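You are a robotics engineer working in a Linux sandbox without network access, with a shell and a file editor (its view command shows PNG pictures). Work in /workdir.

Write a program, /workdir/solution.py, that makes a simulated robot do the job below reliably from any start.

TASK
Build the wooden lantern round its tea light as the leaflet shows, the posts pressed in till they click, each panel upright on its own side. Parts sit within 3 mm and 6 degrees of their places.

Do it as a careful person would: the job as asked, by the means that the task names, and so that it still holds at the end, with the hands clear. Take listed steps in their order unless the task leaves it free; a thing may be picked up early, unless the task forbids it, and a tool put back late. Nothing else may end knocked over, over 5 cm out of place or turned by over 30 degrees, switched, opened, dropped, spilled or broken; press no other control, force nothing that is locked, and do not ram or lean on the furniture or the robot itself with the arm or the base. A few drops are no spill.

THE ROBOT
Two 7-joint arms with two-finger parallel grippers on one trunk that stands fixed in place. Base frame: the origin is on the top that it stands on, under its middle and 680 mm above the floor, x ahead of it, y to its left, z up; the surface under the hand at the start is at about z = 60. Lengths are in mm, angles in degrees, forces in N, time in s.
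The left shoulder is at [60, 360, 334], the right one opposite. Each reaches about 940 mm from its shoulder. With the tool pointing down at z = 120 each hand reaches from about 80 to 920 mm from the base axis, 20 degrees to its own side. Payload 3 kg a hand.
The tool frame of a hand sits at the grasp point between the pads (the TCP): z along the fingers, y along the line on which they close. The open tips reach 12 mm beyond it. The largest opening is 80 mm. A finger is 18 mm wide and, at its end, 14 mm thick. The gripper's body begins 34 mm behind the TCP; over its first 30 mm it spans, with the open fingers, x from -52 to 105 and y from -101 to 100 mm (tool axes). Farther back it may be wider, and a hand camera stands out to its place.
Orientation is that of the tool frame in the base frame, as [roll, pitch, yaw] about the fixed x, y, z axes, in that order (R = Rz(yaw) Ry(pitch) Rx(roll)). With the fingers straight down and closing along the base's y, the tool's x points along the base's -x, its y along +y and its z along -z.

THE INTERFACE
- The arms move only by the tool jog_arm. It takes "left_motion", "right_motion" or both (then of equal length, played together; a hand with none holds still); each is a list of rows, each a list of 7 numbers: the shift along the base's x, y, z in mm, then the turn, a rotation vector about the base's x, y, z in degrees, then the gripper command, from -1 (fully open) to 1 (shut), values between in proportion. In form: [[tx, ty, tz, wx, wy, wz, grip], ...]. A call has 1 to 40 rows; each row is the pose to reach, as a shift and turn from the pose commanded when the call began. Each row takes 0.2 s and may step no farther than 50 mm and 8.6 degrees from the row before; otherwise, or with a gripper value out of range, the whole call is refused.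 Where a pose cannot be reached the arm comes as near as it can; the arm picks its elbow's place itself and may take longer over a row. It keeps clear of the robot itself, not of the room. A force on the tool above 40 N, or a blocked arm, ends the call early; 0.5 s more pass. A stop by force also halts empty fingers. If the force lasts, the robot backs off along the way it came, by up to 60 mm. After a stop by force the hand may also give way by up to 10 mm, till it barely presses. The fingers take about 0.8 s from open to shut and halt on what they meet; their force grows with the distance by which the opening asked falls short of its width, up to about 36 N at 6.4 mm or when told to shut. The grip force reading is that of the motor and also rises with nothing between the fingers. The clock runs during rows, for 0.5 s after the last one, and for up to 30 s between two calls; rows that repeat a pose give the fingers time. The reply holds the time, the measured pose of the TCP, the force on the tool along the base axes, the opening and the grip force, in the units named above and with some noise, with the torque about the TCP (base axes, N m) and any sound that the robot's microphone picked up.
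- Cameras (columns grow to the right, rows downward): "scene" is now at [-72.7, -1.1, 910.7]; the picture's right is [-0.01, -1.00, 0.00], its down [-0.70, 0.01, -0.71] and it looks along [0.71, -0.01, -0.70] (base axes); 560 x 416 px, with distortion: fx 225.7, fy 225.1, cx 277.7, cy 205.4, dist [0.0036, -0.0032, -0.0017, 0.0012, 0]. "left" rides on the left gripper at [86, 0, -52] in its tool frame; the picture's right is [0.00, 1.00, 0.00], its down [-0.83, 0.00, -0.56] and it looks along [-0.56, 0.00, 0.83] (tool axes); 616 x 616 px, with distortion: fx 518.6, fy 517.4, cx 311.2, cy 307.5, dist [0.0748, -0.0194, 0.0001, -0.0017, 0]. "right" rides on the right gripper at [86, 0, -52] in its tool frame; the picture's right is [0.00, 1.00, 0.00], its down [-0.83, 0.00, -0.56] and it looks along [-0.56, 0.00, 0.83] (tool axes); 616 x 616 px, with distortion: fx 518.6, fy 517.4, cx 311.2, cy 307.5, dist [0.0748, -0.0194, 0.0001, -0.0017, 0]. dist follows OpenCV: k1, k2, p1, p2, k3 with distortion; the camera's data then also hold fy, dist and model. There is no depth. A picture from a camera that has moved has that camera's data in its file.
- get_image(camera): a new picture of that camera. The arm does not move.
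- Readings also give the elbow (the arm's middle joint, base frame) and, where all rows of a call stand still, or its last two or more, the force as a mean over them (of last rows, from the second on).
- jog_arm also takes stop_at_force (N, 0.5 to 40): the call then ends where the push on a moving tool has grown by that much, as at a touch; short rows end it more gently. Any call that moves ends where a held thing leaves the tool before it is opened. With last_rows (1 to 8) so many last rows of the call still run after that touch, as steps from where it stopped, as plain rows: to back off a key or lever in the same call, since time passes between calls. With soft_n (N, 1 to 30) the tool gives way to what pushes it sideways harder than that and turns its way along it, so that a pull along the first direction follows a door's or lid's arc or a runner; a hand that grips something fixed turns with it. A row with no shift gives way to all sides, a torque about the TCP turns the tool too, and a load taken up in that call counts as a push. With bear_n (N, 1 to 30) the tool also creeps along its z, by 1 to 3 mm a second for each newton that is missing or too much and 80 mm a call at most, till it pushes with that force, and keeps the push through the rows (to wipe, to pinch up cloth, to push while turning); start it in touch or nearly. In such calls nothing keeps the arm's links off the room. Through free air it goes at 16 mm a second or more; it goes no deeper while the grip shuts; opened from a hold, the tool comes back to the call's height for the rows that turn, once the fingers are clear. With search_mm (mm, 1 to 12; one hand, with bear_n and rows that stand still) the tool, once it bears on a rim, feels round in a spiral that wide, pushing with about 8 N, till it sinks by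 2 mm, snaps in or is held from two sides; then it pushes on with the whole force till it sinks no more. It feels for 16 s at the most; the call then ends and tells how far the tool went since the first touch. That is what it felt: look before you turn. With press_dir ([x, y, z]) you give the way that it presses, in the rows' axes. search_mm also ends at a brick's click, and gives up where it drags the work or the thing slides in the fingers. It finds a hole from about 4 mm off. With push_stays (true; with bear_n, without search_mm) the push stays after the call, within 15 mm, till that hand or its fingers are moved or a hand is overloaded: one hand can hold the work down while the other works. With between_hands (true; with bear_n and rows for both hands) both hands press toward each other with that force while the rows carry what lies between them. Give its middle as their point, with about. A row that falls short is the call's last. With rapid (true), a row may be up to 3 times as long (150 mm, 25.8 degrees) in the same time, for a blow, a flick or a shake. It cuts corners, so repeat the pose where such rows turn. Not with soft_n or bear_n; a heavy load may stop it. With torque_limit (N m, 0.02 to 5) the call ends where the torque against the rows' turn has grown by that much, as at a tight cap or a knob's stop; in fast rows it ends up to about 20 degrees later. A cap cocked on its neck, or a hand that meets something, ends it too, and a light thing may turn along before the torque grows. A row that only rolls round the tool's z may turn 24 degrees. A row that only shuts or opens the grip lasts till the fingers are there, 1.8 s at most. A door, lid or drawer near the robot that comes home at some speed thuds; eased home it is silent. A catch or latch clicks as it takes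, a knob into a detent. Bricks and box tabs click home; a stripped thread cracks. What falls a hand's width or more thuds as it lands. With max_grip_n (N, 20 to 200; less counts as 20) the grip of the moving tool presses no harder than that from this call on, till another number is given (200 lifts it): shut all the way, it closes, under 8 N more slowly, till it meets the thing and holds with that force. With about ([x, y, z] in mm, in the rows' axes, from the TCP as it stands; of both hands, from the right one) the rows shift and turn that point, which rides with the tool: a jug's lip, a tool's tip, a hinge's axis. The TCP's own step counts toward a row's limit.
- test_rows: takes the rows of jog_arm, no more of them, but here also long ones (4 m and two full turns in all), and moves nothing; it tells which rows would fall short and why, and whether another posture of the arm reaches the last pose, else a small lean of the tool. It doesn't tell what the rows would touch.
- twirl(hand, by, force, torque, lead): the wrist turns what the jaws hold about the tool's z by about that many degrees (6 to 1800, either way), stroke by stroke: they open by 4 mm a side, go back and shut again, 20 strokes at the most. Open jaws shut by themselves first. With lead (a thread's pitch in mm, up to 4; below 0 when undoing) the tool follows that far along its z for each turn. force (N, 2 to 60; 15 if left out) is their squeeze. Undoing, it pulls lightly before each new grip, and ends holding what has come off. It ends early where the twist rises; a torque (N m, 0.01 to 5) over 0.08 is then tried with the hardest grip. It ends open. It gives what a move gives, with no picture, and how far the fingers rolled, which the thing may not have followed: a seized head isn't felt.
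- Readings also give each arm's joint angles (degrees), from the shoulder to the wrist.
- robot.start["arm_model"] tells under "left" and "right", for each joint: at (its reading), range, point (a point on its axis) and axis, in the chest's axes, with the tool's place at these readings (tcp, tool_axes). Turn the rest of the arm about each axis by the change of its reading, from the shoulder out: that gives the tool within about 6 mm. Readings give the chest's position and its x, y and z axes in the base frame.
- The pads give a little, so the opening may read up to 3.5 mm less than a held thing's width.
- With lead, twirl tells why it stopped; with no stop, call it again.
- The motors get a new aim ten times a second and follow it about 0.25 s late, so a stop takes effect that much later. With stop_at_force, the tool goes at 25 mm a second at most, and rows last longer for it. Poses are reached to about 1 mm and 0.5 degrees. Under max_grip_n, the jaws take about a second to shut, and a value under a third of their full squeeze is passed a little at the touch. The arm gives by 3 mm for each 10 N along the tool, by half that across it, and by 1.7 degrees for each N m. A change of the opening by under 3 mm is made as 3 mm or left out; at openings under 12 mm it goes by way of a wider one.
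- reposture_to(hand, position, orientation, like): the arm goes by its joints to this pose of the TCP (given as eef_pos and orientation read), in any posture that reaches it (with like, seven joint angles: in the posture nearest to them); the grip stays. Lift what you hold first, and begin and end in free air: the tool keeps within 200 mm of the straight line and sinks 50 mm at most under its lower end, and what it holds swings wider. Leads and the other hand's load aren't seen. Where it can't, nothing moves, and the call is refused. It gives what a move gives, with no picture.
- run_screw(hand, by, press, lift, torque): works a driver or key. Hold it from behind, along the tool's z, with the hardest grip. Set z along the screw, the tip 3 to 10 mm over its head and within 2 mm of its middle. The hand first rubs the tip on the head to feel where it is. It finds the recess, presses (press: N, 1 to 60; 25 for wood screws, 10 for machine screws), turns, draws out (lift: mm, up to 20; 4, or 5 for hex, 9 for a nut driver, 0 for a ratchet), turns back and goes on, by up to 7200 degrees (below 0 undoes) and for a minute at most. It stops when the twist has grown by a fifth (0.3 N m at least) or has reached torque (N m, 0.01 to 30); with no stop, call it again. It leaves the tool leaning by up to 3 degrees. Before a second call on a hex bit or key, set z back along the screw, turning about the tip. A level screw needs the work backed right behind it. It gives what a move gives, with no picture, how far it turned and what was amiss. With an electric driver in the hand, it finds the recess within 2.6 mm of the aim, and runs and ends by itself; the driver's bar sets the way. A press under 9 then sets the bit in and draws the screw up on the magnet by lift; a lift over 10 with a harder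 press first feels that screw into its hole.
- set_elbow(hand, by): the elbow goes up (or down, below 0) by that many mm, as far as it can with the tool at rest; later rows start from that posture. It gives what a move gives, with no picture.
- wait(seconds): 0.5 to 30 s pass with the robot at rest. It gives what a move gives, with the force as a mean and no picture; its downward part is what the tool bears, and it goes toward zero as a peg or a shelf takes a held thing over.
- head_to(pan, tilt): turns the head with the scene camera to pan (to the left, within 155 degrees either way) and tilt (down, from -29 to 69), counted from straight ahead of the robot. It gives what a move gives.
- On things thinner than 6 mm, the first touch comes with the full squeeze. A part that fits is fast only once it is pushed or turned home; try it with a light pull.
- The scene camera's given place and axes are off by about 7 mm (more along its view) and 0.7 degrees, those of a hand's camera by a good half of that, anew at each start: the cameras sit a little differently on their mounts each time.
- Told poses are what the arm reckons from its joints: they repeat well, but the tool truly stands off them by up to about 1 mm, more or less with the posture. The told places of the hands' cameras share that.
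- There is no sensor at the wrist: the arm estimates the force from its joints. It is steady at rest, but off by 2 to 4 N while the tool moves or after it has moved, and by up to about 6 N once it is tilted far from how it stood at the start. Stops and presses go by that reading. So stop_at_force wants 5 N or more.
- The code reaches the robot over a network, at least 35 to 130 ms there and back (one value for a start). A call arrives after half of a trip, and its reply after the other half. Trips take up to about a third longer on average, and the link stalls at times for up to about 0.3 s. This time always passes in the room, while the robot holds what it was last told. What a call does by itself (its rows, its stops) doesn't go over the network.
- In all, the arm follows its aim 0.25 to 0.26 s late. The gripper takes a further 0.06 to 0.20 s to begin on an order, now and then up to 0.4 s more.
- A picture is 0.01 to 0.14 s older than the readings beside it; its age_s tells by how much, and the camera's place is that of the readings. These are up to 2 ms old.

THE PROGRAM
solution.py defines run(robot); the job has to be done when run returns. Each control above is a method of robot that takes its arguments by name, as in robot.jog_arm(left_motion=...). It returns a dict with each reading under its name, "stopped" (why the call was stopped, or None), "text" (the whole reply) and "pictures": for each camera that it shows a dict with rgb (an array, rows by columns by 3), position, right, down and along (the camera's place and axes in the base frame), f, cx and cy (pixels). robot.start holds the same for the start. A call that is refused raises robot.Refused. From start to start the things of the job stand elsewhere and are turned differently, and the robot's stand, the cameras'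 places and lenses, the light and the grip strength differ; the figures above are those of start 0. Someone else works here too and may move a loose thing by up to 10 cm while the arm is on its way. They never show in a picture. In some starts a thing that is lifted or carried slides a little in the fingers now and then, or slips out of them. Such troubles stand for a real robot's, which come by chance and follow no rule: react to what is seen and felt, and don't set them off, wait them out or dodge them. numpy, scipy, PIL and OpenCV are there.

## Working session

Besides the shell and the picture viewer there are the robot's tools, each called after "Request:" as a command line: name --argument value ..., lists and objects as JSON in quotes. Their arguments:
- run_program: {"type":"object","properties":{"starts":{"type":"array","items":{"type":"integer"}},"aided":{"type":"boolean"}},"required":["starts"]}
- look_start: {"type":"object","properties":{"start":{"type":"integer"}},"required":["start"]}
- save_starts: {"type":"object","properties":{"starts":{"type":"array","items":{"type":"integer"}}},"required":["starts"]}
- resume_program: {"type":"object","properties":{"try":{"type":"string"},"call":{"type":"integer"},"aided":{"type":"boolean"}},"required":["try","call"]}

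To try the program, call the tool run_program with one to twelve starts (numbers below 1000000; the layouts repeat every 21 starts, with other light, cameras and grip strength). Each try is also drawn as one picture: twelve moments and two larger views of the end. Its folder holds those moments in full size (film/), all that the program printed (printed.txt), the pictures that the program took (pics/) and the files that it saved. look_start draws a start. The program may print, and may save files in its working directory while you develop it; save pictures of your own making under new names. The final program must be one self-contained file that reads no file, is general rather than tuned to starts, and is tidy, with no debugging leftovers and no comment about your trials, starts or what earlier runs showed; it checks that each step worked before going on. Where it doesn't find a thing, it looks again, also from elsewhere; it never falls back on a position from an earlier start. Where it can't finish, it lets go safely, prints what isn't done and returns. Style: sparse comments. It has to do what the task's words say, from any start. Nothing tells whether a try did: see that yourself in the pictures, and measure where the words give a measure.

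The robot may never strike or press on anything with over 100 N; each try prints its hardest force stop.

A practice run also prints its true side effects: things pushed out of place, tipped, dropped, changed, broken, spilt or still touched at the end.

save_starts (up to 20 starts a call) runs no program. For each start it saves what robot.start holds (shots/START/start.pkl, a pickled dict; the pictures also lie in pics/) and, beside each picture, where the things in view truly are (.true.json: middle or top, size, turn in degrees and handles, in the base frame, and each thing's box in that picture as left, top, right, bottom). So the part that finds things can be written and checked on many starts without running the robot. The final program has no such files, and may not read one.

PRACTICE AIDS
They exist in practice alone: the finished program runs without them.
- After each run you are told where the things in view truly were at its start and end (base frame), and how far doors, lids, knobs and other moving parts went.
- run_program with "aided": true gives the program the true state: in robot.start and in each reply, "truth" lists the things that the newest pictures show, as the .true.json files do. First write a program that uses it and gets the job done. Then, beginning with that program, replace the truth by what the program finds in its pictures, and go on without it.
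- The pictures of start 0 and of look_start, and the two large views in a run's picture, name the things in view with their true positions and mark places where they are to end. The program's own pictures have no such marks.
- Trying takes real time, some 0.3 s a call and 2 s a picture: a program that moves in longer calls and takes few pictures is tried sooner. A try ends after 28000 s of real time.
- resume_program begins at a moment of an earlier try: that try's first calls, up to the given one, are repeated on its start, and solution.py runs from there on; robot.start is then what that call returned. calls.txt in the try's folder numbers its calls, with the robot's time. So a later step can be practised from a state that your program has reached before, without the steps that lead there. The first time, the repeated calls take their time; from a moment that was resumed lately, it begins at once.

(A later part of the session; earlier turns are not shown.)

```bash
cd /workdir && cat src/f_motion.py src/g_job.py
```

```text
# ---------------------------------------------------------------- moving the arms

def boxes_between(*corners):
    low, high = np.array(corners[::2], float), np.array(corners[1::2], float)
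    return np.c_[(low + high) / 2, (high - low) / 2]


HAND_BODY = boxes_between((-33, -102, -115), (33, 102, -34), (-53, -28, -115), (106, 28, -34))
MAST = np.array([[0, 0, 20, 62], [0, 0, 90, 62], [0, 0, 160, 55], *[[-30, 0, z, 45] for z in range(220, 900, 60)]])


def finger_boxes(opening):
    inner = opening / 2
    return boxes_between((-9.5, inner, -10), (9.5, inner + 15, 11.5), (-9.5, -inner - 15, -10), (9.5, -inner, 11.5),
                         (-11, inner + 1, -34), (11, inner + 27, -10), (-11, -inner - 27, -34), (11, -inner - 1, -10))


class Obstacles:
    """All that one arm has to keep clear of."""

    def __init__(self, arm, things, floor):
        other = arm.other
        self.chain, self.floor = arm.chain, floor
        self.cloud = np.vstack([[[-500.0, 0, 0]]] + [apply(thing.T, thing.shape.cloud) for thing in things])
        self.tree = cKDTree(self.cloud)
        column = self.chain.link_of == 0
        hand = apply(other.tool, [[0, -60, -70], [0, 60, -70], [55, 0, -65], [0, 0, -10]])
        self.balls = np.vstack([MAST[:, :3], other.chain.spheres(other.q[None])[0], hand, self.chain.balls[column]])
        self.radii = np.r_[MAST[:, 3], other.chain.radii, [60] * 4, self.chain.radii[column]]

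    def from_boxes(self, tools, boxes):
        """For each tool pose and each box that rides on the tool: the gap to the nearest obstacle, up to 60 mm."""
        centres, radii = np.vstack([self.cloud, self.balls]), np.r_[np.zeros(len(self.cloud)), self.radii]
        low, high = (boxes[:, :3] - boxes[:, 3:]).min(0) - 60, (boxes[:, :3] + boxes[:, 3:]).max(0) + 60
        gaps = np.minimum(60, tools[:, 2, :3] @ boxes[:, :3].T - np.abs(tools[:, 2, :3]) @ boxes[:, 3:].T
                          + tools[:, 2, 3:] - self.floor)
        for gap, T in zip(gaps, tools):
            local = (centres - T[:3, 3]) @ T[:3, :3]
            near = ((local > low - radii[:, None]) & (local < high + radii[:, None])).all(1)
            outside = np.maximum(np.abs(local[near, None] - boxes[:, :3]) - boxes[:, 3:], 0)
            gap[:] = np.minimum(gap, (norm(outside, axis=2) - radii[near, None]).min(0, initial=60))
        return gaps

    def from_arm(self, q):
        moving = self.chain.link_of > 0
        centres, radii = self.chain.spheres(q)[:, moving], self.chain.radii[moving]
        gaps = np.minimum(self.tree.query(centres, distance_upper_bound=130)[0], centres[..., 2] - self.floor)
        robot = norm(centres[:, :, None] - self.balls, axis=3) - self.radii
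        robot[:, self.chain.link_of[moving] < 4, -4:] = np.inf
        return (np.minimum(gaps, robot.min(2)) - radii).min(1)

    def stations(self, path, opening):
        """For each of many paths, given as arrays of tool poses: its cost, and the posture to start it from."""
        shape = path[0].shape[:-2]
        path = np.array(path).reshape(len(path), -1, 4, 4)
        count = path.shape[1]
        q = np.vstack([self.chain.seeds(path[0], swivel) for swivel in (0, -40, 40)])
        cost, alive = np.repeat([0, 0.2, 0.2], count), np.arange(3 * count)
        for k, poses in enumerate(path):
            q, short = self.chain.solve(poses[alive % count], q)
            gap = self.from_arm(q)
            cost[alive] += (self.chain.strain(q) + 5 * ramp(gap, 45, 8) ** 2) / len(path) + 99 * ((short > 1) | (gap < 8))
            if k == 0:
                start = q.copy()
            q, alive = q[cost[alive] < 15], alive[cost[alive] < 15]
            if not len(alive):
                break
        best = cost.reshape(3, count).argmin(0) * count + np.arange(count)
        cost, start = cost[best], start[best]
        boxes = np.vstack([HAND_BODY, finger_boxes(opening)])
        for k in np.nonzero(cost < 15)[0]:
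            gaps = self.from_boxes(path[:, k], boxes).min(0)
            body, fingers = gaps[:2].min(), gaps[2:].min()
            cost[k] += 3 * ramp(body, 16, 3) ** 2 + 2 * ramp(fingers, 4, 0) + 99 * (body < 3 or fingers < 0.8)
        return np.where(cost < 15, cost, np.inf).reshape(shape), start.reshape(*shape, 7)


class Link:
    """The robot, with its newest readings."""

    def __init__(self, robot):
        self.robot, self.reply, self.clicks = robot, robot.start, 0

    def call(self, name, **arguments):
        try:
            self.reply = getattr(self.robot, name)(**arguments)
        except self.robot.Refused as refusal:
            raise Trouble(f"{name} was refused: {refusal}") from refusal
        self.clicks += any(word in str(self.reply.get("heard")) for word in ("snap", "click"))
        return self.reply


class Arm:
    def __init__(self, link, hand, world):
        self.link, self.hand, self.world = link, hand, world
        self.chain = Chain(link.reply, hand)
        self.side = np.sign(self.chain.shoulder[1])
        self.mount, self.squeeze = np.zeros(6), -1.0
        self.other = self.load = self.grip = self.hold = None

    @property
    def tool(self):
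        return tool_reading(self.link.reply, self.hand)

    @property
    def q(self):
        return np.array(self.link.reply[self.hand + "_joint angles"], float)

    @property
    def width(self):
        return self.link.reply[self.hand + "_width"]

    @property
    def force(self):
        return np.array(self.link.reply[self.hand + "_ft_force"])

    def obstacles(self, *left_out):
        return Obstacles(self, self.world.but(self.load, *left_out), self.world.z)

    def boxes(self):
        boxes = [HAND_BODY, finger_boxes(self.width)]
        if self.load:
            points = apply(self.grip, self.load.shape.cloud)
            boxes.append(boxes_between(points.min(0), points.max(0)))
        return np.vstack(boxes)

    def carry(self):
        if self.load and self.width < self.hold - 2.5:
            load, self.load = self.load, None
            load.lost = True
            raise Trouble(f"the {load.kind} slipped out of the fingers")
        if self.load:
            self.load.T = self.tool @ self.grip

    def move(self, shift=(0, 0, 0), spin=(0, 0, 0), step=25.0, rest=0, **options):
        """One straight move; gives by how much it fell short."""
        twist, before = np.r_[shift, spin].astype(float), self.tool
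        n = int(np.clip(np.ceil(max(norm(shift) / step, norm(spin) / 5)), 1, 40 - rest))
        rows = [[*(twist * min(k / n, 1)).round(3).tolist(), self.squeeze] for k in range(1, n + 1 + rest)]
        self.link.call("jog_arm", **{self.hand + "_motion": rows}, **options)
        self.carry()
        return offset(self.tool, nudged(before, twist))

    def go(self, goal, within=1.0, **options):
        """Moves through free air till the tool reads this near to the goal."""
        for _ in range(3):
            miss = offset(self.tool, goal)
            if norm(miss[:3]) < within and norm(miss[3:]) < within / 2:
                return
            short = self.move(miss[:3], miss[3:], **options)
            if self.link.reply["stopped"] or norm(short[:3]) > 5:
                raise Trouble(f"the {self.hand} hand did not get through: {self.link.reply['stopped']}")

    def open(self, opening):
        self.squeeze = 1 - opening / 40
        if abs(self.width - opening) > 1:
            self.move()

    def shut(self):
        self.squeeze = 1.0
        self.move(rest=2)

    def look(self):
        self.link.call("wait", seconds=0.5)
        self.carry()
        picture = self.link.robot.get_image(camera=self.hand)["pictures"][self.hand]
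        return View(picture, self.tool, self.width, self.mount)

    def swing(self, q):
        """Goes by the joints, in pieces where the tool would stray far from a straight line."""
        tools = self.chain.forward(np.linspace(self.q, q, 15))
        at, goal = tools[:, :3, 3], tools[-1]
        if norm(at - np.linspace(at[0], at[-1], 15), axis=1).max() > 120 or at[:, 2].min() < at[[0, -1], 2].min() - 30:
            self.swing((self.q + q) / 2)
            return self.swing(q)
        if np.abs(q - self.q).max() < 1:
            return
        try:
            angles = Rotation.from_matrix(goal[:3, :3]).as_euler("xyz", degrees=True)
            self.link.call("reposture_to", hand=self.hand, position=goal[:3, 3].tolist(), orientation=angles.tolist(),
                           like=q.tolist())
        except Trouble:
            for T in tools[2::3]:
                self.go(T, 3)
        self.carry()
        if self.link.reply["stopped"]:
            raise Trouble(f"the {self.hand} arm was stopped: {self.link.reply['stopped']}")

    def travel(self, goal):
        """Goes to a posture by the first way that is clear of everything, else by the clearest."""
        chain, obstacles, boxes, start = self.chain, self.obstacles(), self.boxes(), self.q

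        def gaps(q):
            return np.minimum(obstacles.from_boxes(chain.forward(q), boxes).min(1), obstacles.from_arm(q))

        def raised(q, height, inward):
            T = chain.forward(q[None])[0]
            lift = max(0, self.world.z + height - T[2, 3]) * Z + inward * (chain.shoulder - T[:3, 3]) * [1, 1, 0]
            q, short = chain.solve(shifted(T, lift)[None], q[None])
            return q[0] if short[0] < 1 and chain.strain(q)[0] < 20 else None

        def up(q, height):
            return next((p for p in (raised(q, height, f) for f in (0, 0.05, 0.12, 0.25)) if p is not None), q)

        routes = [[goal]]
        for height in (220, 280, 350, 430):
            a, b = up(start, height), up(goal, height)
            middle = (a + b) / 2
            middle[1:6] = -15, 0, 115, 0, 80
            middle[0] = (a[0] + a[2] + b[0] + b[2]) / 2
            routes += [[a, goal], [b, goal], [a, b, goal], [a, middle, b, goal]]
        needed, best = min(28, gaps(np.array([start, goal])).min() - 2), (-np.inf, None)
        for route in routes:
            legs = [np.linspace(a, b, 2 + int(np.abs(b - a).max() / 4)) for a, b in zip([start] + route, route)]
            best = max(best, (gaps(np.vstack(legs)).min(), route), key=lambda pair: pair[0])
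            if best[0] >= needed:
                break
        if best[0] < min(needed, 8):
            raise Trouble(f"no clear way for the {self.hand} arm")
        for q in best[1]:
            self.swing(q)

    def rise(self):
        """Goes straight up till the hand and its load are above the parts."""
        boxes, T = self.boxes(), self.tool
        lowest = (T[2, 3] + boxes[:, :3] @ T[2, :3] - boxes[:, 3:] @ np.abs(T[2, :3])).min()
        if lowest < self.world.z + 130:
            self.move(Z * (self.world.z + 140 - lowest))

    def posture(self, T):
        return self.chain.solve(T[None], self.chain.seeds(T[None], 0), 40)[0][0]

    def park(self):
        T = pose([412, self.side * 607, 480], axes=DOWN)
        if norm(offset(self.tool, T)) > 10:
            self.travel(self.posture(T))

    def look_at(self, point, distance, unlike=()):
        """Takes a picture of a point, with the hand turned and placed unlike it was for the given views."""
        self.other.park()
        tools = []
        for yaw, pitch, roll in itertools.product(range(0, 360, 30), (0, 17, 34), (0, -22, 22)):
            R = turn(Z * yaw) @ DOWN @ turn(Y * pitch) @ turn(X * roll)
            tools.append(pose(point - R @ (CAMERA[:3, 3] + distance * CAMERA[:3, 2]), axes=R))
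        tools, obstacles = np.array(tools), self.obstacles()
        cost, q = obstacles.stations([tools], self.width)
        cost += 3 * (1 + (tools @ CAMERA)[:, 2, 2]) + np.abs(q - self.q).max(1) / 200
        cost += 6 * ramp(obstacles.from_boxes(tools, self.boxes()).min(1), 50, 15)
        for view in unlike:
            cost += 4 * ramp(tools[:, :3, 1] @ view.tool[:3, 1], 0, 1) + 1.5 * ramp(tools[:, :3, 2] @ view.tool[:3, 2], 0.85, 1)
        if not np.isfinite(cost.min()):
            raise Trouble(f"the {self.hand} hand cannot get a view there")
        self.travel(q[cost.argmin()])
        return self.look()


# ---------------------------------------------------------------- planning the steps

Handling = collections.namedtuple("Handling", "height width opening turns yaws tilts entry")
HANDLING = {
    "base": Handling(16.5, 0, 0, 4, (0,), (0, 10, 20, 30), 0),
    "tea light": Handling(18.5, 37, 56, 12, (0,), (0, 10, 20, 28, 36), 4),
    "post": Handling(89, 18, 38, 4, (0,), (0, 10, 20, 30, 40), 8),
    "roof": Handling(24, 24, 46, 4, (0, 30, 60), (0, 12, 24), 8),
    **{name: Handling(82, 4, 24, 2, (0,), (0, 9, 18), 90) for name in PANELS},
}
SEATS = {
    "tea light": [pose(Z * RECESS_FLOOR)],
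    "post": [pose([*corner, BASE_TOP - TENON]) for corner in CORNERS],
    "roof": [pose(Z * (BASE_TOP - TENON + POST_BODY_TOP))],
    **{name: [pose(turn(Z * a) @ [PITCH, 0, BASE_TOP], a + 90) for a in (0, 90, 180, 270)] for name in PANELS},
}
PRESS_SPOTS = [pose(yaw=a) @ pose([40, 0, BASE_TOP]) for a in range(0, 360, 45)]
STEPS = ("tea light", *["post"] * 4, *PANELS, "roof")
SIDE_FROM_FIR = {"fir": 0, "house": 1, "heart": 2, "star": 3}  # anticlockwise, seen from above
STANDOFF = 110.0

Plan = collections.namedtuple("Plan", "cost arm thing grip q seat")


@functools.cache
def turnings(kind):
    n = HANDLING[kind].turns
    return np.array([pose(yaw=360 * k / n) for k in range(n)])


@functools.cache
def grips(kind):
    """Tool poses in the part's frame, and a cost for the tilt of each."""
    how = HANDLING[kind]
    cases = list(itertools.product(how.yaws, sorted({sign * tilt for tilt in how.tilts for sign in (1, -1)})))
    return (np.array([pose(Z * how.height, axes=turn(Z * yaw) @ DOWN @ turn(Y * tilt)) for yaw, tilt in cases]),
            np.array([abs(tilt) / 8 for _, tilt in cases]))


def tools_at(kind, poses, options):
    """The tool's pose for each grip, each pose of the part and each of its turnings."""
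    return np.array(poses)[:, None] @ turnings(kind) @ options[:, None, None]


def approach(goals):
    return [goals @ pose(-Z * back) for back in (STANDOFF, 45, 0)]


def hover_height(kind):
    """How high above its seat a part arrives."""
    return max(HANDLING[kind].entry + 35, 130 - SEATS[kind][0][2, 3])


def argmin(cost):
    return np.unravel_index(cost.argmin(), cost.shape)


class Planner:
    def __init__(self, world, arms, lantern):
        self.world, self.arms, self.lantern = world, arms, lantern
        self.fitted, self.setbacks = [], collections.Counter()

    @property
    def todo(self):
        return STEPS[len(self.fitted):]

    def pick_costs(self, arm, things):
        kind = things[0].kind
        options, tilt_costs = grips(kind)
        goals = tools_at(kind, [thing.T for thing in things], options)
        cost, q = arm.obstacles().stations(approach(goals) + [shifted(goals, Z * 50)], HANDLING[kind].opening)
        return cost + tilt_costs[:, None, None] + 2 * self.setbacks[arm.hand, kind], q

    def place_costs(self, arm, kind, seats, options, *left_out):
        goals = tools_at(kind, seats, options)
        path = [shifted(goals, Z * f * hover_height(kind)) for f in (1, 0.4, 0)]
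        return arm.obstacles(*left_out).stations(path, HANDLING[kind].width + 14)

    def open_seats(self, kind):
        sides = dict(self.fitted)
        if kind in PANELS and "fir" in sides:
            return [(sides["fir"] + SIDE_FROM_FIR[kind]) % 4]
        return [k for k in range(len(SEATS[kind])) if (kind, k) not in self.fitted]

    def outlook(self, sites):
        """What the steps to come would cost, for each site of the lantern and each side that the fir may take."""
        total = np.zeros((len(sites), 4))
        for kind in dict.fromkeys(self.todo):
            things, indices = self.world.all(kind), self.open_seats(kind)
            seats = [site @ SEATS[kind][k] for site in sites for k in indices]
            cost = np.full(len(seats), 100.0 if kind == self.todo[0] else 20.0)
            for arm in self.arms if things else ():
                picks = self.pick_costs(arm, things)[0].min((1, 2))
                usable = picks < min(picks.min() + 6, np.inf)
                if usable.any():
                    places = self.place_costs(arm, kind, seats, grips(kind)[0][usable], self.lantern, *things)[0]
                    cost = np.minimum(cost, (picks[usable, None] + places.min(2)).min(0))
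            cost = cost.reshape(len(sites), -1)
            if kind in PANELS and len(indices) == 4:
                total += np.roll(cost, -SIDE_FROM_FIR[kind], 1)
            else:
                total += cost.sum(1, keepdims=True)
        return total

    def next_seats(self):
        kind = self.todo[0]
        return [self.outlook([self.lantern.T])[0].argmin()] if kind == "fir" else self.open_seats(kind)

    def plan(self):
        """The best way to fetch the next part; of several seats, the most awkward one is filled first."""
        kind, indices = self.todo[0], self.next_seats()
        things, options = self.world.all(kind), grips(kind)[0]
        seats, plans = [self.lantern.T @ SEATS[kind][k] for k in indices], collections.defaultdict(list)
        for arm in self.arms:
            picks, q = self.pick_costs(arm, things)
            picks += np.abs(q - arm.q).max(3) / 400
            places = self.place_costs(arm, kind, seats, options, *things[:kind != "post"])[0].min(2)
            for index, place in zip(indices, places.T):
                cost = picks + place[:, None, None]
                g, t, s = argmin(cost)
                plans[index].append(Plan(cost.min(), arm, things[t], turnings(kind)[s] @ options[g], q[g, t, s], index))
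        best = [min(rivals, key=lambda plan: plan.cost) for rivals in plans.values()]
        return max(best, key=lambda plan: plan.cost if np.isfinite(plan.cost) else -1)

    def sites(self, may_turn):
        """Places that the lantern can slide to in a straight line and that lie well for one arm or both."""
        here, others = self.lantern.T, self.world.but(self.lantern)
        cloud = np.vstack([apply(thing.T, thing.shape.cloud) for thing in others]
                          + [level(circle(r, c), self.world.z) for r, c in self.feet()])
        low = cloud[cloud[:, 2] < self.world.z + 130]
        tall = cKDTree(np.vstack([cloud[cloud[:, 2] > self.world.z + 100, :2], MAST[:1, :2]]))
        table = Delaunay([thing.at[:2] for thing in [*others, self.lantern] if abs(thing.at[1]) < AREA[1][1]])
        steps = np.arange(-300, 301, 15.0)
        points = self.lantern.at + lattice(steps, steps, [0])
        points = np.vstack([self.lantern.at, points[table.find_simplex(points[:, :2]) >= 0]])
        reach = np.array([norm((points - arm.chain.shoulder)[:, :2], axis=1) for arm in self.arms])
        strain = (ramp(reach, 560, 900) + ramp(reach, 400, 150)) * 3 + ramp(tall.query(points[:, :2])[0], 240, 80)
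        strain += norm(points - self.lantern.at, axis=1) / 1000

        def room(T):
            return np.abs(apply(inv(T), low)[:, :2]).max(1).min()

        def clear(site):
            way = offset(here, site)
            return all(room(nudged(here, way * f)) > min(66, room(here) - 1) for f in np.linspace(1, 0.05, 20))

        sites = []
        for spin, ranking in itertools.product((0, -22, 22, -45, 45) if may_turn else (0,), (strain.max(0), *strain)):
            chosen = []
            for point in points[ranking.argsort()]:
                site = pose(point, yaw_of(here) + spin)
                if all(norm(offset(site, other)) > 20 for other in sites + chosen) and clear(site):
                    chosen.append(site)
                    if len(chosen) == (2 if may_turn else 4):
                        break
            sites += chosen
        return sites

    def feet(self):
        return [(MAST[0, 3], MAST[0, :2])] + [(130, arm.chain.shoulder[:2]) for arm in self.arms]

    def plan_slide(self):
        """A better site for the lantern, and how to hold it by a part, or press on the bare base, to slide it there."""
        kind = self.fitted[-1][0] if self.fitted else "base"
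        spots = [SEATS[kind][k] for name, k in self.fitted if name == kind] or PRESS_SPOTS
        handles = [Thing(kind, self.lantern.T @ spot) for spot in spots]
        sites = [self.lantern.T] + self.sites(len(self.fitted) > 1)
        outlook = self.outlook(sites).min(1)
        note('sites', [(*site[:2, 3].round(), round(yaw_of(site)), cost) for site, cost in sorted(zip(sites, outlook), key=lambda p: p[1])[:6]], outlook[0], len(sites))
        options, picks = grips(kind)[0], [self.pick_costs(arm, handles) for arm in self.arms]
        goals = tools_at(kind, [handle.T for handle in handles], options)
        for k in outlook.argsort():
            if outlook[k] > outlook[0] - 3:
                break
            way = offset(self.lantern.T, sites[k])
            path = approach(goals) + [nudged(self.lantern.T, way * f) @ inv(self.lantern.T) @ goals for f in (0.25, 0.5, 0.75, 1)]
            cost = np.array([pick + arm.obstacles(self.lantern).stations(path + [shifted(path[-1], Z * 60)], HANDLING[kind].opening)[0]
                             for arm, (pick, _) in zip(self.arms, picks)])
            a, g, t, s = argmin(cost)
            if np.isfinite(cost.min()):
                return Plan(cost.min(), self.arms[a], handles[t], turnings(kind)[s] @ options[g], picks[a][1][g, t, s], sites[k])
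        return None
```

```bash
cd /workdir && cat src/h_job.py src/z_dev.py build.sh st.py lg.sh kv.py off.py
```

```text
# ---------------------------------------------------------------- the job

class Job:
    def __init__(self, robot):
        self.link, self.world = Link(robot), World()
        self.arms = left, right = [Arm(self.link, hand, self.world) for hand in HANDS]
        left.other, right.other = right, left
        self.lantern = self.planner = self.seat = self.origin = None

    @property
    def carrier(self):
        return next((arm for arm in self.arms if arm.load), None)

    def first_views(self):
        for arm in self.arms:
            arm.squeeze = -0.5
        self.link.call("jog_arm", **{arm.hand + "_motion": [[0, 0, (480 - arm.tool[2, 3]) * k / 10, 0, 0, 0, arm.squeeze]
                                                            for k in range(1, 11)] for arm in self.arms})
        views = []
        for arm in self.arms:
            arm.other.park()
            for x, y, z, pitch in (250, 170, 560, 30), (470, 170, 580, 34), (560, 170, 530, 10), (400, 560, 680, 20):
                R = DOWN @ turn(Y * pitch)
                arm.travel(arm.posture(pose([x, arm.side * y, z] - R @ CAMERA[:3, 3], axes=R)))
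                views.append(arm.look())
            align_on_fingers(views[-4:])
        return views

    def survey(self):
        world, views = self.world, self.first_views()
        world.find_table(views)
        for attempt in range(4):
            world.things = [Thing(kind, pose()) for kind in KIT]
            for thing in world.things:
                thing.lost = True
            world.find_lost(views)
            world.z += calibrate(views, world.but())
            note('table', world.z, [a.mount for a in self.arms])
            if attempt and all(len(world.all(kind)) == STEPS.count(kind) for kind in STEPS) and world.all("base"):
                break
            found = [thing.at for thing in world.but() if thing.kind != "leaflet"] or [[500, 0, world.z]]
            for arm in self.arms[::-1]:
                for _ in range(2):
                    point = np.mean(found, 0) * [1, 0, 0] + [0, arm.side * (60 + 70 * attempt), world.z + 20]
                    views.append(arm.look_at(point, 400, [view for view in views if view.mount is arm.mount][3:]))
            world.z += calibrate(views, world.but())
        world.things = [thing for thing in world.things if not thing.lost or thing.kind in STEPS]
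        for t in world.things: note(t.kind, t.at, yaw_of(t.T), t.lost)
        keep('survey', views, world.things)
        if not world.all("base"):
            raise Trouble("the base was not found")
        self.lantern = world.all("base")[0]
        self.planner = Planner(world, self.arms, self.lantern)

    def look_round(self):
        """Looks for what is no longer where it was, first near its last place and then all over the table."""
        world, needed = self.world, (self.lantern.kind, *self.planner.todo[:1])
        for reach in 130, 260, None:
            lost = sorted((thing for thing in world.things if thing.lost), key=lambda thing: thing.kind not in needed)
            if not lost or reach != 130 and lost[0].kind not in needed:
                return
            point, views = np.r_[np.clip(lost[0].at[:2], *AREA), world.z], []
            arm = self.carrier or max(self.arms, key=lambda arm: arm.side * point[1])
            for k in range(3):
                aside = 0 if reach == 130 else turn(Z * (120 * k + 60 * (reach is None))) @ X * 150
                views.append(arm.look_at(np.clip(point + aside, [200, -400, -999], [850, 400, 999]), 400, views))
            world.review(views)
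            world.find_lost(views, reach)
            keep('round', views, world.but())

    def grasp(self, plan, part_of=None):
        arm, thing, how = plan.arm, plan.thing, HANDLING[plan.thing.kind]
        target, within, views = part_of or thing, inv((part_of or thing).T) @ thing.T, []
        arm.other.park()
        arm.open(how.opening)
        arm.travel(plan.q)
        for back, shift in (STANDOFF, 6), (60, 2), (28, 1.5):
            arm.go(target.T @ within @ plan.grip @ pose(-Z * back), 2)
            views.append(arm.look())
            keep('pick', views[-1:], [target], self.world.things)
            if back == STANDOFF and not self.world.review(views):
                raise Trouble("something has been moved")
            self.world.track(views, target, shift, shift)
        thing.T = target.T @ within
        arm.go(thing.T @ plan.grip, 0.6, stop_at_force=10)
        arm.shut()
        if abs(arm.width - how.width) > 2.5:
            target.lost = True
            raise Trouble(f"the {thing.kind} is not between the fingers")

    def pick(self, plan):
        arm, thing = plan.arm, plan.thing
        self.grasp(plan)
        nominal = inv(plan.grip)
        error = offset(nominal, inv(arm.tool) @ thing.T) * [1, 0, 1, 0, 1, 0]
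        arm.load, arm.grip, arm.hold = thing, nudged(nominal, error), arm.width
        self.seat, self.origin = plan.seat, thing.T
        arm.move(Z * 50)

    def slide_lantern(self):
        plan = self.planner.plan_slide()
        if plan:
            arm, lantern = plan.arm, self.lantern
            way = offset(lantern.T, plan.seat)
            note('=== slide', arm.hand, plan.cost, way, turn_of(plan.grip[:3, :3] @ DOWN))
            self.grasp(plan, lantern)
            grip = inv(arm.tool) @ lantern.T
            if self.planner.fitted:
                arm.move(way[:3], way[3:], step=8, about=(lantern.at - arm.tool[:3, 3]).tolist(), stop_at_force=15)
            else:
                arm.move(-Z * 7, step=2)
                arm.move(way[:3], step=5, bear_n=8, press_dir=[0, 0, -1])
                arm.move(Z * 10)
            lantern.T = pose([*(arm.tool @ grip)[:2, 3], lantern.at[2]], yaw_of(arm.tool @ grip))
            arm.open(HANDLING[plan.thing.kind].width + 14)
            arm.rise()
            self.world.track([arm.look()], lantern, 5, 12)

    def check_grip(self, arm, view):
        """Finds how the part sits in the fingers."""
        load, others = arm.load, self.world.but()
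        nominal, axes = load.T, arm.tool[:3, :3]
        if load.kind == "roof":
            snap([view], load, others, flat_twists(1.5, 5))
        for spread in [3, 1, 3, 1, 3, 1], [0.4, 0.2, 0.3, 0.15, 0.2, 0.15 if load.kind != "roof" else 3]:
            fit([view], load, others, spread, axes, (6, 4, 3, 2, 1.5, 1.2), nominal)
            note('load', offset(arm.grip, inv(arm.tool) @ load.T), match([view], load, others))
        arm.grip = inv(arm.tool) @ load.T

    def place(self, arm):
        thing, lantern = arm.load, self.lantern
        kind, how = thing.kind, HANDLING[thing.kind]
        seat = SEATS[kind][self.seat]
        cost, q = self.planner.place_costs(arm, kind, [lantern.T @ seat], inv(arm.grip)[None])
        cost += np.abs(q - arm.q).max(3) / 400
        if not np.isfinite(cost.min()):
            self.put_back(arm)
            raise Trouble(f"the {kind} cannot be brought to its seat as it is held")
        turned = seat @ turnings(kind)[cost.argmin()]
        arm.travel(q[argmin(cost)])
        for height, shift in (hover_height(kind), 6), (how.entry + 16, 2), (how.entry + 3, 1), (how.entry + 3, 0):
            arm.go(shifted(lantern.T @ turned @ inv(arm.grip), Z * height), 0.45 if shift < 2 else 1.5)
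            if shift:
                view = arm.look()
                keep('place', [view], [lantern, thing], self.world.things)
                self.world.track([view], lantern, shift, shift)
                self.check_grip(arm, view)
        note('before', offset(thing.T, lantern.T @ turned))
        clicks = self.link.clicks
        self.insert(arm, (lantern.T @ seat)[2, 3])
        arm.load = None
        arm.open(how.width + 14)
        if kind == "post" and self.link.clicks == clicks:
            self.press_on_top(arm, thing)
        arm.move(Z * 60)
        self.confirm(arm, thing, seat)

    def insert(self, arm, level):
        thing, entry, lag, clicks = arm.load, HANDLING[arm.load.kind].entry, 0, self.link.clicks

        def height():
            return thing.at[2] - level

        for _ in range(4):
            lag -= arm.move(-2 * Z)[2]
            if lag > 2:
                break
        note('entry', lag, height(), arm.force)
        if lag > 2 and height() > 2:
            arm.move(rest=2, bear_n=10, search_mm=4, press_dir=[0, 0, -1])
            note('searched', height(), arm.force)
            if height() > entry - 2:
                raise Trouble(f"the {thing.kind} did not enter")
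        if height() > 8:
            arm.move(-Z * (height() - 3), step=5, stop_at_force=12)
        arm.move(-Z * min(height() + 1.5, 8), step=1.5)
        while thing.kind == "post" and self.link.clicks == clicks and arm.force[2] < 34 and height() > -4:
            arm.move(-3 * Z, step=1.5)
            note('push', height(), arm.force)
            if self.link.reply["stopped"]:
                break
        depth = height()
        note('seated', depth, arm.force, self.link.clicks - clicks)
        if arm.force[2] > 8:
            arm.move(Z * (arm.force[2] - 5) / 2.5)
        if depth > (4 if thing.kind == "post" else 2):
            raise Trouble(f"the {thing.kind} did not go all the way down")

    def press_on_top(self, arm, post):
        clicks = self.link.clicks
        arm.move(Z * 40)
        arm.shut()
        top = apply(post.T, Z * POST_LENGTH)
        arm.go(pose(top + 8 * Z - 12 * arm.tool[:3, 2], axes=arm.tool[:3, :3]))
        arm.move(-Z * 16, step=2)
        for _ in range(6):
            if self.link.clicks > clicks or self.link.reply["stopped"]:
                break
            arm.move(-Z * 4, step=2)
        note('top press', arm.force, self.link.clicks - clicks)
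        arm.move(Z * 25)
        arm.open(32)

    def confirm(self, arm, thing, seat):
        """Counts the part as fitted once a picture shows it in its seat."""
        world, lantern, view = self.world, self.lantern, arm.look()
        thing.T = lantern.T @ seat
        whole = Thing("lantern", lantern.T, lantern.shape.joined(thing.shape, seat))
        settle([view], whole, world.but(lantern, thing), 4, 4)
        lantern.T, thing.T = whole.T, whole.T @ seat
        share, count = match([view], thing, world.but())
        note('confirm', thing.kind, share, count, match([view], whole, world.but(lantern, thing)))
        keep('after', [view], [lantern, thing], [])
        if share < FAIR:
            thing.lost = True
            raise Trouble(f"the {thing.kind} does not show in its seat")
        world.things.remove(thing)
        lantern.kind, lantern.shape = whole.kind, whole.shape
        self.planner.fitted.append((thing.kind, self.seat))

    def put_back(self, arm):
        """Sets the part down where it was taken from."""
        thing = arm.load
        cost, q = self.planner.place_costs(arm, thing.kind, [self.origin], inv(arm.grip)[None])
        goal = self.origin @ turnings(thing.kind)[cost.argmin()] @ inv(arm.grip)
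        arm.travel(q[argmin(cost)])
        arm.go(shifted(goal, Z * 25))
        arm.move(-Z * 26, step=4, stop_at_force=6)
        arm.load = None
        arm.open(HANDLING[thing.kind].width + 14)
        arm.rise()

    def step(self, attempt):
        planner, kind = self.planner, self.planner.todo[0]
        self.look_round()
        if self.lantern.lost or not self.world.all(kind):
            raise Trouble(f"the {'base' if self.lantern.lost else kind} was not found")
        if not self.carrier:
            plan = planner.plan()
            if plan.cost > 8 or not attempt and len(planner.fitted) in (1, 5) and self.awkward():
                self.slide_lantern()
                plan = planner.plan()
            note('=== plan', kind, plan.cost, plan.arm.hand, plan.seat, plan.q, turn_of(plan.grip[:3, :3] @ DOWN))
            if not np.isfinite(plan.cost):
                raise Trouble(f"neither arm can fit the {kind}")
            planner.setbacks[plan.arm.hand, kind] += attempt > 1
            self.pick(plan)
        self.place(self.carrier)

    def awkward(self):
        outlook = self.planner.outlook([self.lantern.T]).min()
        note('outlook', outlook)
        return outlook > 2 * len(self.planner.todo)

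    def back_off(self):
        for arm in self.arms:
            if not arm.load and arm.squeeze > 0.9:
                arm.open(min(arm.width + 14, 80))
            arm.rise()

    def build(self):
        self.survey()
        while self.planner.todo:
            for attempt in range(6):
                try:
                    if attempt:
                        self.back_off()
                    self.step(attempt)
                    break
                except Trouble as trouble:
                    note('!!! TROUBLE', trouble)
                    print(f"Trying again: {trouble}.")
            else:
                return

    def finish(self):
        for tidy in self.back_off, lambda: self.carrier and self.put_back(self.carrier), *(arm.park for arm in self.arms):
            try:
                tidy()
            except Trouble as trouble:
                print(f"While clearing away: {trouble}.")
        todo = self.planner.todo if self.planner else STEPS
        print("Not done: " + ", ".join(todo) + "." if todo else "The lantern is built.")


def run(robot):
    job = Job(robot)
    try:
        job.build()
    except Trouble as trouble:
        print(f"Stopped: {trouble}.")
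    job.finish()


# ---- development only
import pickle, traceback, time, re
np.set_printoptions(precision=2, suppress=True, linewidth=200)
_LOG = open('log.txt', 'w'); _N = [0, 0]; _TRUTH = {}; _KEYS = set()
def _s(a):
    if isinstance(a, (float, np.floating)): return f'{a:.2f}'
    if isinstance(a, (list, tuple)): return '(' + ', '.join(map(_s, a)) + ')'
    return str(a)
def note(*a):
    _LOG.write(' '.join(map(_s, a)) + '\n'); _LOG.flush()
def keep(tag, views, things, others=None):
    _N[1] += 1
    def plain(t): return (t.kind, t.T.copy(), t.shape.__dict__.copy())
    d = dict(views=[(v.image.astype(np.uint8), v.focal, v.middle, v.lens, v.tool, v.mount.copy(), v.slack.copy(), v.opening) for v in views],
             things=[plain(t) for t in things], others=[plain(t) for t in (others or []) if t not in things])
    pickle.dump(d, open(f'k{_N[1]:03d}_{tag}.pkl', 'wb')); note('   kept', f'k{_N[1]:03d}_{tag}')
_vinit = View.__init__
def _vi(self, picture, tool, opening, mount):
    _vinit(self, picture, tool, opening, mount); self.opening = opening
View.__init__ = _vi
class _Spy:
    def __init__(self, robot): self.r = robot; self.start = robot.start; self.Refused = robot.Refused; _KEYS.update(robot.start)
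    def __getattr__(self, name):
        def f(**k):
            _N[0] += 1
            try: r = getattr(self.r, name)(**k)
            except self.Refused as e:
                note(f'  #{_N[0]} {name} REFUSED', str(e)[:300]); raise
            if name not in ('get_image', 'wait', 'test_rows'):
                h = k.get('hand') or ('left' if 'left_motion' in k else 'right')
                what = np.array(k[h + '_motion'][-1]) if name == 'jog_arm' else np.array(k.get('position', [0]))
                extra = np.abs(np.array(k['like']) - r[h + '_joint angles']).max().round(1) if 'like' in k else ''
                note(f'  #{_N[0]} t{r["t"]:.1f} {name[:3]} {h[0]}', what, '->', np.array(r[h + '_eef_pos']), 'F', np.array(r[h + '_ft_force']), 'w', r[h + '_width'], r[h + '_finger_force'], extra, r['stopped'] or '')
            if set(r) - _KEYS: note('    KEYS', {k: r[k] for k in set(r) - _KEYS if k != 'pictures'}); _KEYS.update(r)
            for line in r['text'].split('\n'):
                if not re.match(r'(t|left_\w+|right_\w+|left_joint angles|right_joint angles|left_mean force|right_mean force|left joints allow.*|right joints allow.*|stops so far|chest position|chest axes|head pan, tilt|truth):', line) and name != 'get_image' and line.strip(): note('    TEXT', line[:400])
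            now = {}
            for t in r.get('truth') or []:
                now.setdefault(t['name'], []).append((*t['centre'], t['yaw'], t['tilt']))
            for n, L in now.items():
                for e in L:
                    if e not in _TRUTH.get(n, []) and 'type' not in n: note('      TRUE', n, *[int(x) for x in e])
                _TRUTH[n] = (L + _TRUTH.get(n, []))[:8] if len(L) > 1 or n in ('corner post', 'panel holder', 'leaflet') else L
            return r
        return f
_run = run
def run(robot):
    t0 = time.process_time()
    try: _run(_Spy(robot))
    except Exception:
        note(traceback.format_exc()); print(traceback.format_exc()[-100:]); s = _Spy(robot); s.wait(seconds=2); [s.get_image(camera=c) for c in ('scene', 'left', 'right')]
    note('cpu', time.process_time() - t0)
#!/bin/bash
cd /workdir
if [ "$1" = final ]; then cat src/[a-y]_*.py > solution.py; else cat src/[a-z]_*.py > solution.py; fi
python -m py_compile solution.py && wc -l solution.py
import sys,glob,re,os
for d in sorted(glob.glob(f'/workdir/runs/{sys.argv[1]}_start*'),key=lambda d:int(d.split('start')[-1])):
    if not os.path.exists(d+'/log.txt'): print(d,'no log'); continue
    L=open(d+'/log.txt').read().split('\n'); out=[]; call=0
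    for l in L:
        m=re.match(r'  #(\d+)',l)
        if m: call=m.group(1)
        if l.startswith('=== plan'): w=l[9:].replace('tea light','tea').split(); out.append(f'{w[0][:2]}{w[2][0].upper()}{float(w[1]):.0f}')
        elif l.startswith('=== slide'): out.append('SLIDE')
        elif l.startswith('searched'): out.append('srch')
        elif l.startswith('top press'): out.append('TOP')
        elif l.startswith('!!!'): out.append(f'[#{call}{l[11:80]}]')
        elif 'REFUSED' in l: out.append(f'REF#{call}')
        elif 'Error' in l: out.append(l[:100])
        elif l.startswith('cpu'): out.append(l.split('.')[0])
    p=open(d+'/printed.txt').read().strip().split('\n')
    print(d.split('/')[-1],' '.join(out),'|',p[-1][:80])
#!/bin/bash
# lg.sh RUN FROM TO [width]: log between call numbers, without moves
awk -v a=$2 -v b=$3 '/^  #[0-9]/{n=substr($1,2)+0} n>=a&&n<=b' runs/$1/log.txt | grep -v "kept\|KEYS" | grep -v "${5:-^  #}" | cut -c1-${4:-130}
from off import *
# kv.py out scale run:k ...
ims=[]
for a in sys.argv[3:]:
    r,k=a.split(':'); f=glob.glob(f'runs/{r}/k{int(k):03d}_*.pkl')[0]
    views,things,others=load(f)
    for v in views[:3]: ims.append(draw(v,things+others[:0],things+others,float(sys.argv[2])))
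n=3 if len(ims)>4 or len(ims)==3 else 2
while len(ims)%n: ims.append(ims[0]*0)
cv2.imwrite(f'v/{sys.argv[1]}.png',np.vstack([np.hstack(ims[k:k+n]) for k in range(0,len(ims),n)])[...,::-1])
from lib import *
class Fake:
    Refused=RuntimeError
    def __init__(s,st): s.start=dict(st)
def setq(job,arm,q):
    T=arm.chain.forward(np.array(q)[None])[0]; r=job.link.reply
    r[arm.hand+'_joint angles']=list(q); r[arm.hand+'_eef_pos']=list(T[:3,3]); r[arm.hand+'_orientation']=list(S.Rotation.from_matrix(T[:3,:3]).as_euler('xyz',degrees=True))
def unplain(p):
    sh=S.Shape(0); sh.__dict__.update(p[2]); return S.Thing(p[0],p[1],sh)
def mkjob(s):
    views,M,things,st=survey(s)
    job=S.Job(Fake(st)); w=job.world
    for arm in job.arms: setq(job,arm,arm.posture(S.pose([412,arm.side*607,480],axes=S.DOWN)))
    w.z=[t for t in things if t.kind=='base'][0].at[2]
    if not any(t.kind=='leaflet' for t in things):
        for h in S.HANDS: S.align_on_fingers([v for v in views if v.mount is M[h]])
        for k in ('leaflet','post holder','panel holder','panel holder'):
            t=S.Thing(k,S.pose()); t.lost=True; w.things.append(t)
        w.find_lost(views)
    w.things+=things; job.lantern=w.all('base')[0]; job.planner=S.Planner(w,job.arms,job.lantern)
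    return job
def dry(s):
    job=mkjob(s); P=job.planner; L=job.lantern; out=[]; t0=time.time()
    print('start',s,L.at,round(S.yaw_of(L.T)),[t.kind for t in job.world.things if t.lost])
    while P.todo:
        kind=P.todo[0]; plan=P.plan()
        if plan.cost>8 or len(P.fitted) in (1,5) and job.awkward():
            t1=time.time(); sl=P.plan_slide()
            if sl: L.T=sl.seat; print('   slide before',kind,sl.arm.hand,round(sl.cost,1),L.at,round(S.yaw_of(L.T)),'cpu',round(time.time()-t1)); plan=P.plan()
            else: print('   no slide before',kind,'cpu',round(time.time()-t1))
        out.append(f'{kind}:{plan.arm.hand[0]}{plan.cost:.1f}/{S.lean_of(plan.grip@S.pose(axes=S.DOWN)):.0f}')
        if not np.isfinite(plan.cost): break
        job.world.things.remove(plan.thing); L.shape=L.shape.joined(plan.thing.shape,S.SEATS[kind][plan.seat]); P.fitted.append((kind,plan.seat))
    print('  ',' '.join(out),'cpu',round(time.time()-t0))
def load(f):
    d=pickle.load(open(f,'rb')); views=[]; mounts={}
    for im,focal,mid,lens,tool,mount,slack,op in d['views']:
        m=mounts.setdefault(tuple(mount),mount)
        v=S.View(dict(rgb=im,f=focal[0],fy=focal[1],cx=mid[0],cy=mid[1],dist=lens),tool,op,m); v.slack=slack; v.place(); views.append(v)
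    return views,[unplain(p) for p in d['things']],[unplain(p) for p in d['others']]
if __name__=='__main__':
    for s in sys.argv[1:]: dry(int(s))
```

```bash
cd /workdir && python st.py 013 | cut -c1-900
```

```text
013_start0 teL7 REF#58 SLIDE poLinf [#99 neither arm can fit the post] SLIDE poLinf [#116 neither arm can fit the post] poLinf [#116 neither arm can fit the post] poLinf [#116 neither arm can fit the post] poLinf [#116 neither arm can fit the post] poLinf [#116 neither arm can fit the post] cpu 84 | Not done: post, post, post, post, fir, house, star, heart, roof.
013_start1 teL2 [#77 the tea light does not show in its seat] [#108 the tea light was not found] [#135 the tea light was not found] SLIDE [#174 the base is not where it was] SLIDE [#202 the base is not where it was] teLinf [#211 neither arm can fit the tea light] cpu 96 | Not done: tea light, post, post, post, post, fir, house, star, heart, roof.
013_start7 teL3 [#78 the tea light does not show in its seat] [#109 the tea light was not found] [#137 the tea light was not found] [#164 the tea light was not found] [#192 the tea light was not found] [#219 the tea light was not found] cpu 64 | Not done: tea light, post, post, post, post, fir, house, star, heart, roof.
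013_start10 teR5 [#45 something has been moved] teR4 [#60 something has been moved] teR4 [#75 something has been moved] teR6 [#90 something has been moved] SLIDE [#111 the base is not where it was] teR6 [#130 something has been moved] cpu 66 | Not done: tea light, post, post, post, post, fir, house, star, heart, roof.
013_start15 teR8 REF#59 SLIDE poR4 srch poR2 [#153 something has been moved] poR2 poR2 [#222 the post slipped out of the fingers] poR3 srch poR2 srch SLIDE fiR1 hoR2 [#374 something has been moved] hoL4 stLinf [#423 neither arm can fit the star] stLinf [#423 neither arm can fit the star] stLinf [#423 neither arm can fit the star] stLinf [#423 neither arm can fit the star] stLinf [#423 neither arm can fit the star] stLinf [#423 neither arm can fit the star] cpu 117 | Not done: star, heart, roof.
013_start20 SLIDE teLinf [#62 neither arm can fit the tea light] teLinf [#62 neither arm can fit the tea light] teLinf [#62 neither arm can fit the tea light] teLinf [#62 neither arm can fit the tea light] teLinf [#62 neither arm can fit the tea light] teLinf [#62 neither arm can fit the tea light] cpu 97 | Not done: tea light, post, post, post, post, fir, house, star, heart, roof.
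```

```bash
cd /workdir && grep -n "REFUSED" runs/013_start*/log.txt | cut -c1-420; grep -n "TEXT" runs/013_start*/log.txt | cut -d: -f3- | cut -c1-140 | sed 's/[0-9.-]\+/N/g' | sort | uniq -c | sort -rn | head -20
```

```text
runs/013_start0/log.txt:109:  #58 reposture_to REFUSED it found no way there; nothing moved
runs/013_start15/log.txt:113:  #59 reposture_to REFUSED it found no way there; nothing moved
      4     TEXT heard: snap
      3     TEXT the right tool went since the first touch: [N, N, N]
      3     TEXT stopped in row N (right hand): it sank and bears again, or is held from two sides; the commanded pose is now the measured one
      1     TEXT stopped in row N (right hand): the held thing left the tool; the commanded pose is now the measured one
```

```bash
cd /workdir && ./lg.sh 013_start0 50 100 170 "XXXX" | head -90
```

```text
  #52 t103.6 jog l [ -1.81 -13.44 -25.14  -0.02   0.12  -1.28  -0.4 ] -> [663.7 -13.9  78.5] F [-0.9 -0.7  0.9] w 56.00 0.00  
  #53 t104.3 jog l [ 0.19  0.36 -0.04  0.26 -0.02  0.17 -0.4 ] -> [664.  -13.8  78. ] F [-1.  -0.7  0.5] w 56.00 0.10  
  #54 t105.2 jog l [-0.11  0.26  0.46  0.26 -0.02  0.17 -0.4 ] -> [664.2 -12.6  78.7] F [-0.9 -0.5 -0.1] w 56.00 0.00  
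  #55 t106.7 jog l [0. 0. 0. 0. 0. 0. 1.] -> [663.9 -12.5  78.5] F [-1.2 -0.5  0.3] w 36.00 36.10  
  #56 t107.7 jog l [ 0.  0. 50.  0.  0.  0.  1.] -> [664.  -13.2 128.9] F [-0.8 -1.2 -1.3] w 36.00 35.80  
      TRUE battery tea light 664 -14 128 26 0
  #57 t108.8 rep l [663.89 -12.34 278.75] -> [663.8 -12.1 279.3] F [-1.7 -0.1 -0.7] w 36.00 35.50 0.30 
      TRUE battery tea light 664 -13 279 26 0
  #58 reposture_to REFUSED it found no way there; nothing moved
  #59 t111.2 jog l [ 27.51  -2.03 -17.18   0.9  -21.45 -39.09   1.  ] -> [691.3 -14.  261.3] F [-1.6 -0.4  0.1] w 36.00 36.10  
      TRUE battery tea light 691 -15 261 -13 21
  #60 t114.6 jog l [ 43.84   1.45 -19.68   3.74 -28.6  -59.79   1.  ] -> [735.1 -13.1 242.4] F [-1.4  0.   0.8] w 36.00 35.60  
      TRUE battery tea light 734 -13 241 -87 43
  #61 t117.9 jog l [ 46.06  10.23 -15.88   8.46 -25.89 -59.15   1.  ] -> [781.5  -2.8 225.2] F [-1.7 -1.   0.2] w 36.00 36.00  
      TRUE battery tea light 782 -3 224 -156 46
  #62 t121.0 jog l [ 47.23  22.34  -9.55  14.13 -24.26 -56.58   1.  ] -> [828.9  19.4 216.3] F [-1.3 -1.2  0.4] w 36.00 35.40  
      TRUE battery tea light 830 19 216 148 29
  #63 t124.2 jog l [ 47.32  39.76  -9.58  20.75 -22.68 -53.81   1.  ] -> [876.1  59.1 206.6] F [-1.3 -1.7  1. ] w 36.00 36.20  
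      TRUE battery tea light 877 58 206 91 0
      TRUE battery tea light 877 59 206 91 0
track base 0.78 157 [-0.92 -0.19  1.36  0.01  0.02  0.04] [876.19  58.42  59.55] 85.82
load [-0.88  0.01  0.38  0.03 -0.7   0.03] (0.89, 32)
load [-0.54  0.    0.24  0.01 -0.16  0.01] (0.84, 32)
  #66 t126.9 jog l [  -0.43   -0.4  -100.05    0.01   -0.3     0.17    1.  ] -> [875.4  58.4 106.1] F [ 0.1 -0.8  0.6] w 36.00 35.30  
      TRUE battery tea light 876 58 106 91 0
track base 0.83 112 [-0.02  0.03  0.13  0.04  0.02 -0.  ] [876.16  58.45  59.68] 85.82
load [-0.36  0.01  0.16  0.06 -0.49  0.05] (0.98, 32)
load [-0.2   0.02  0.12  0.01 -0.13  0.01] (0.96, 32)
  #69 t128.9 jog l [  0.23  -0.32 -12.43  -0.09   0.02   0.13   1.  ] -> [875.6  59.1  94.3] F [-2.1 -0.2  0. ] w 36.00 36.20  
      TRUE battery tea light 877 59 94 91 0
  #70 t129.6 jog l [ 0.03 -0.32 -0.43 -0.03  0.1   0.13  1.  ] -> [875.5  58.   93.8] F [-0.9 -1.3  0.9] w 36.00 35.90  
      TRUE battery tea light 876 57 93 92 0
  #71 t130.3 jog l [ 0.13  0.78  0.07 -0.09  0.02 -0.27  1.  ] -> [875.5  59.2  93.7] F [-1.9 -1.5  0.8] w 36.00 35.30  
      TRUE battery tea light 876 58 93 91 0
track base 0.82 96 [-0.13  0.06 -0.01  0.07  0.03  0.  ] [876.04  58.51  59.67] 85.82
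load [-0.14 -0.    0.03  0.04 -0.34  0.04] (0.98, 32)
load [-0.06  0.    0.03  0.01 -0.1   0.  ] (0.97, 32)
before [ 0.03 -0.41 -6.78 -0.08 -0.03  0.13]
  #74 t132.3 jog l [-0. -0. -2.  0.  0.  0.  1.] -> [875.7  59.2  91.2] F [-2.3 -1.3  1.4] w 36.00 35.50  
      TRUE battery tea light 876 59 91 91 0
  #75 t133.0 jog l [-0. -0. -2.  0.  0.  0.  1.] -> [875.8  59.3  89.8] F [-1.8 -1.1  1.1] w 36.00 35.50  
      TRUE battery tea light 877 59 90 91 0
  #76 t133.8 jog l [-0. -0. -2.  0.  0.  0.  1.] -> [875.8  59.3  88. ] F [-1.5 -1.1  0.8] w 36.00 35.60  
      TRUE battery tea light 876 58 87 91 0
  #77 t134.5 jog l [-0. -0. -2.  0.  0.  0.  1.] -> [875.9  59.3  87.1] F [-1.5 -1.5  2.9] w 36.00 36.10  
      TRUE battery tea light 877 59 87 91 0
entry 1.40 0.18 [-1.5 -1.5  2.9]
  #78 t135.4 jog l [-0.   -0.   -1.68  0.    0.    0.    1.  ] -> [876.1  59.2  87.1] F [-2.9 -1.2  6.3] w 36.00 35.40  
      TRUE battery tea light 877 58 87 91 0
seated 0.18 [-2.9 -1.2  6.3] 0
  #79 t136.8 jog l [ 0.    0.    0.    0.    0.    0.   -0.27] -> [875.9  59.3  87.1] F [-1.4 -1.3  1.5] w 51.10 0.10  
      TRUE battery tea light 876 58 85 91 0
  #80 t137.9 jog l [ 0.    0.   60.    0.    0.    0.   -0.27] -> [875.5  59.  143.8] F [-1.9 -0.8  0.7] w 51.10 0.00  
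confirm tea light 0.81 38 (0.82, 194)
sites ((636.00, -32.00, 86, 105.05), (666.00, -32.00, 86, 107.75), (651.00, -17.00, 86, 109.48), (636.00, -2.00, 86, 114.01), (681.00, -17.00, 86, 207.90), (666.00, -2.00
=== slide left 9.37 [-150.     45.      0.     -0.19   -0.06   -0.  ] [-14.65  25.37  58.76]
  #83 t148.6 jog l [ 0.   0.   0.   0.   0.   0.  -0.4] -> [875.7  59.  143.9] F [-2.  -1.   1.3] w 56.00 0.20  
  #84 t150.1 rep l [833.61  86.58 183.6 ] -> [833.2  86.4 183.8] F [-0.5 -1.6  0.9] w 56.00 0.00 0.40 
   review lantern 0.86 228 [-0.35  0.3  -0.2  -0.05 -0.03  0.04]
track lantern 0.86 228 [-0.35  0.3  -0.2  -0.05 -0.03  0.04] [875.83  58.26  59.63] 85.84
  #87 t152.4 jog l [ 19.26 -12.41 -44.65  -0.04  -0.09   0.09  -0.4 ] -> [853.5  74.8 139. ] F [-1.7 -1.6  1.5] w 56.00 0.10  
track lantern 0.78 233 [ 0.19  0.06  0.09  0.   -0.01  0.03] [876.02  58.32  59.72] 85.87
  #90 t154.5 jog l [ 12.06  -9.03 -27.94  -0.04  -0.09   0.12  -0.4 ] -> [864.9  64.7 110.7] F [-2.3 -1.   1.6] w 56.00 0.00  
track lantern 0.70 166 [-0.05 -0.06 -0.08  0.03  0.08  0.01] [875.97  58.26  59.64] 85.88
  #93 t157.3 jog l [ 11.22  -6.92 -24.46   0.09   0.28  -0.21  -0.4 ] -> [876.   58.2  87.1] F [-2.2 -1.3  2.5] w 56.00 0.00  
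  #94 t158.1 jog l [ 0.02 -0.02 -0.96  0.05  0.06  0.33 -0.4 ] -> [876.3  58.2  87.1] F [-0.7 -0.6  3.3] w 56.00 0.10  
  #95 t158.8 jog l [-0.28 -0.02 -0.96  0.03 -0.28 -0.27 -0.4 ] -> [876.4  58.1  87.1] F [-1.2 -0.1  6. ] w 56.00 0.30  
  #96 t160.4 jog l [0. 0. 0. 0. 0. 0. 1.] -> [876.2  58.4  87.1] F [-2.2 -1.8  7.1] w 36.00 36.50  
      TRUE lantern base 876 59 66 86 0
      TRUE battery tea light 876 59 85 92 0
  #97 t167.1 jog l [-150.     45.      0.     -0.19   -0.07   -0.      1.  ] -> [726.5 103.2  87.3] F [-0.3 -1.1  6.1] w 36.00 35.80  
      TRUE lantern base 727 103 66 97 0
      TRUE battery tea light 726 103 85 92 0
  #98 t168.5 jog l [ 0.    0.    0.    0.    0.    0.   -0.27] -> [726.3 103.5  87.3] F [-1.4 -0.6  1.5] w 51.10 0.00  
  #99 t170.2 jog l [  0.     0.   126.14   0.     0.     0.    -0.27] -> [725.9 103.7 210.6] F [-0.8 -0.8  1. ] w 51.10 0.00  
track lantern 0.80 235 [ 0.65  0.22  0.01 -0.   -0.07 10.54] [726.99 103.29  59.65] 96.56
=== plan post inf left 0 [ 50.51  80.37 -31.26  16.8    1.1   58.19  54.72] [  0. -40.   0.]
!!! TROUBLE neither arm can fit the post
sites ((742.00, -2.00, 97, 221.84), (742.00, 28.00, 97, 234.76), (757.00, 13.00, 97, 234.95), (757.00, 43.00, 97, 241.40), (742.00, 58.00, 97, 332.33), (727.00, 148.00, 9
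=== slide left 0.34 [  15.   -105.      0.     -0.      0.07   -0.  ] [  -0.   -0. -150.]
```

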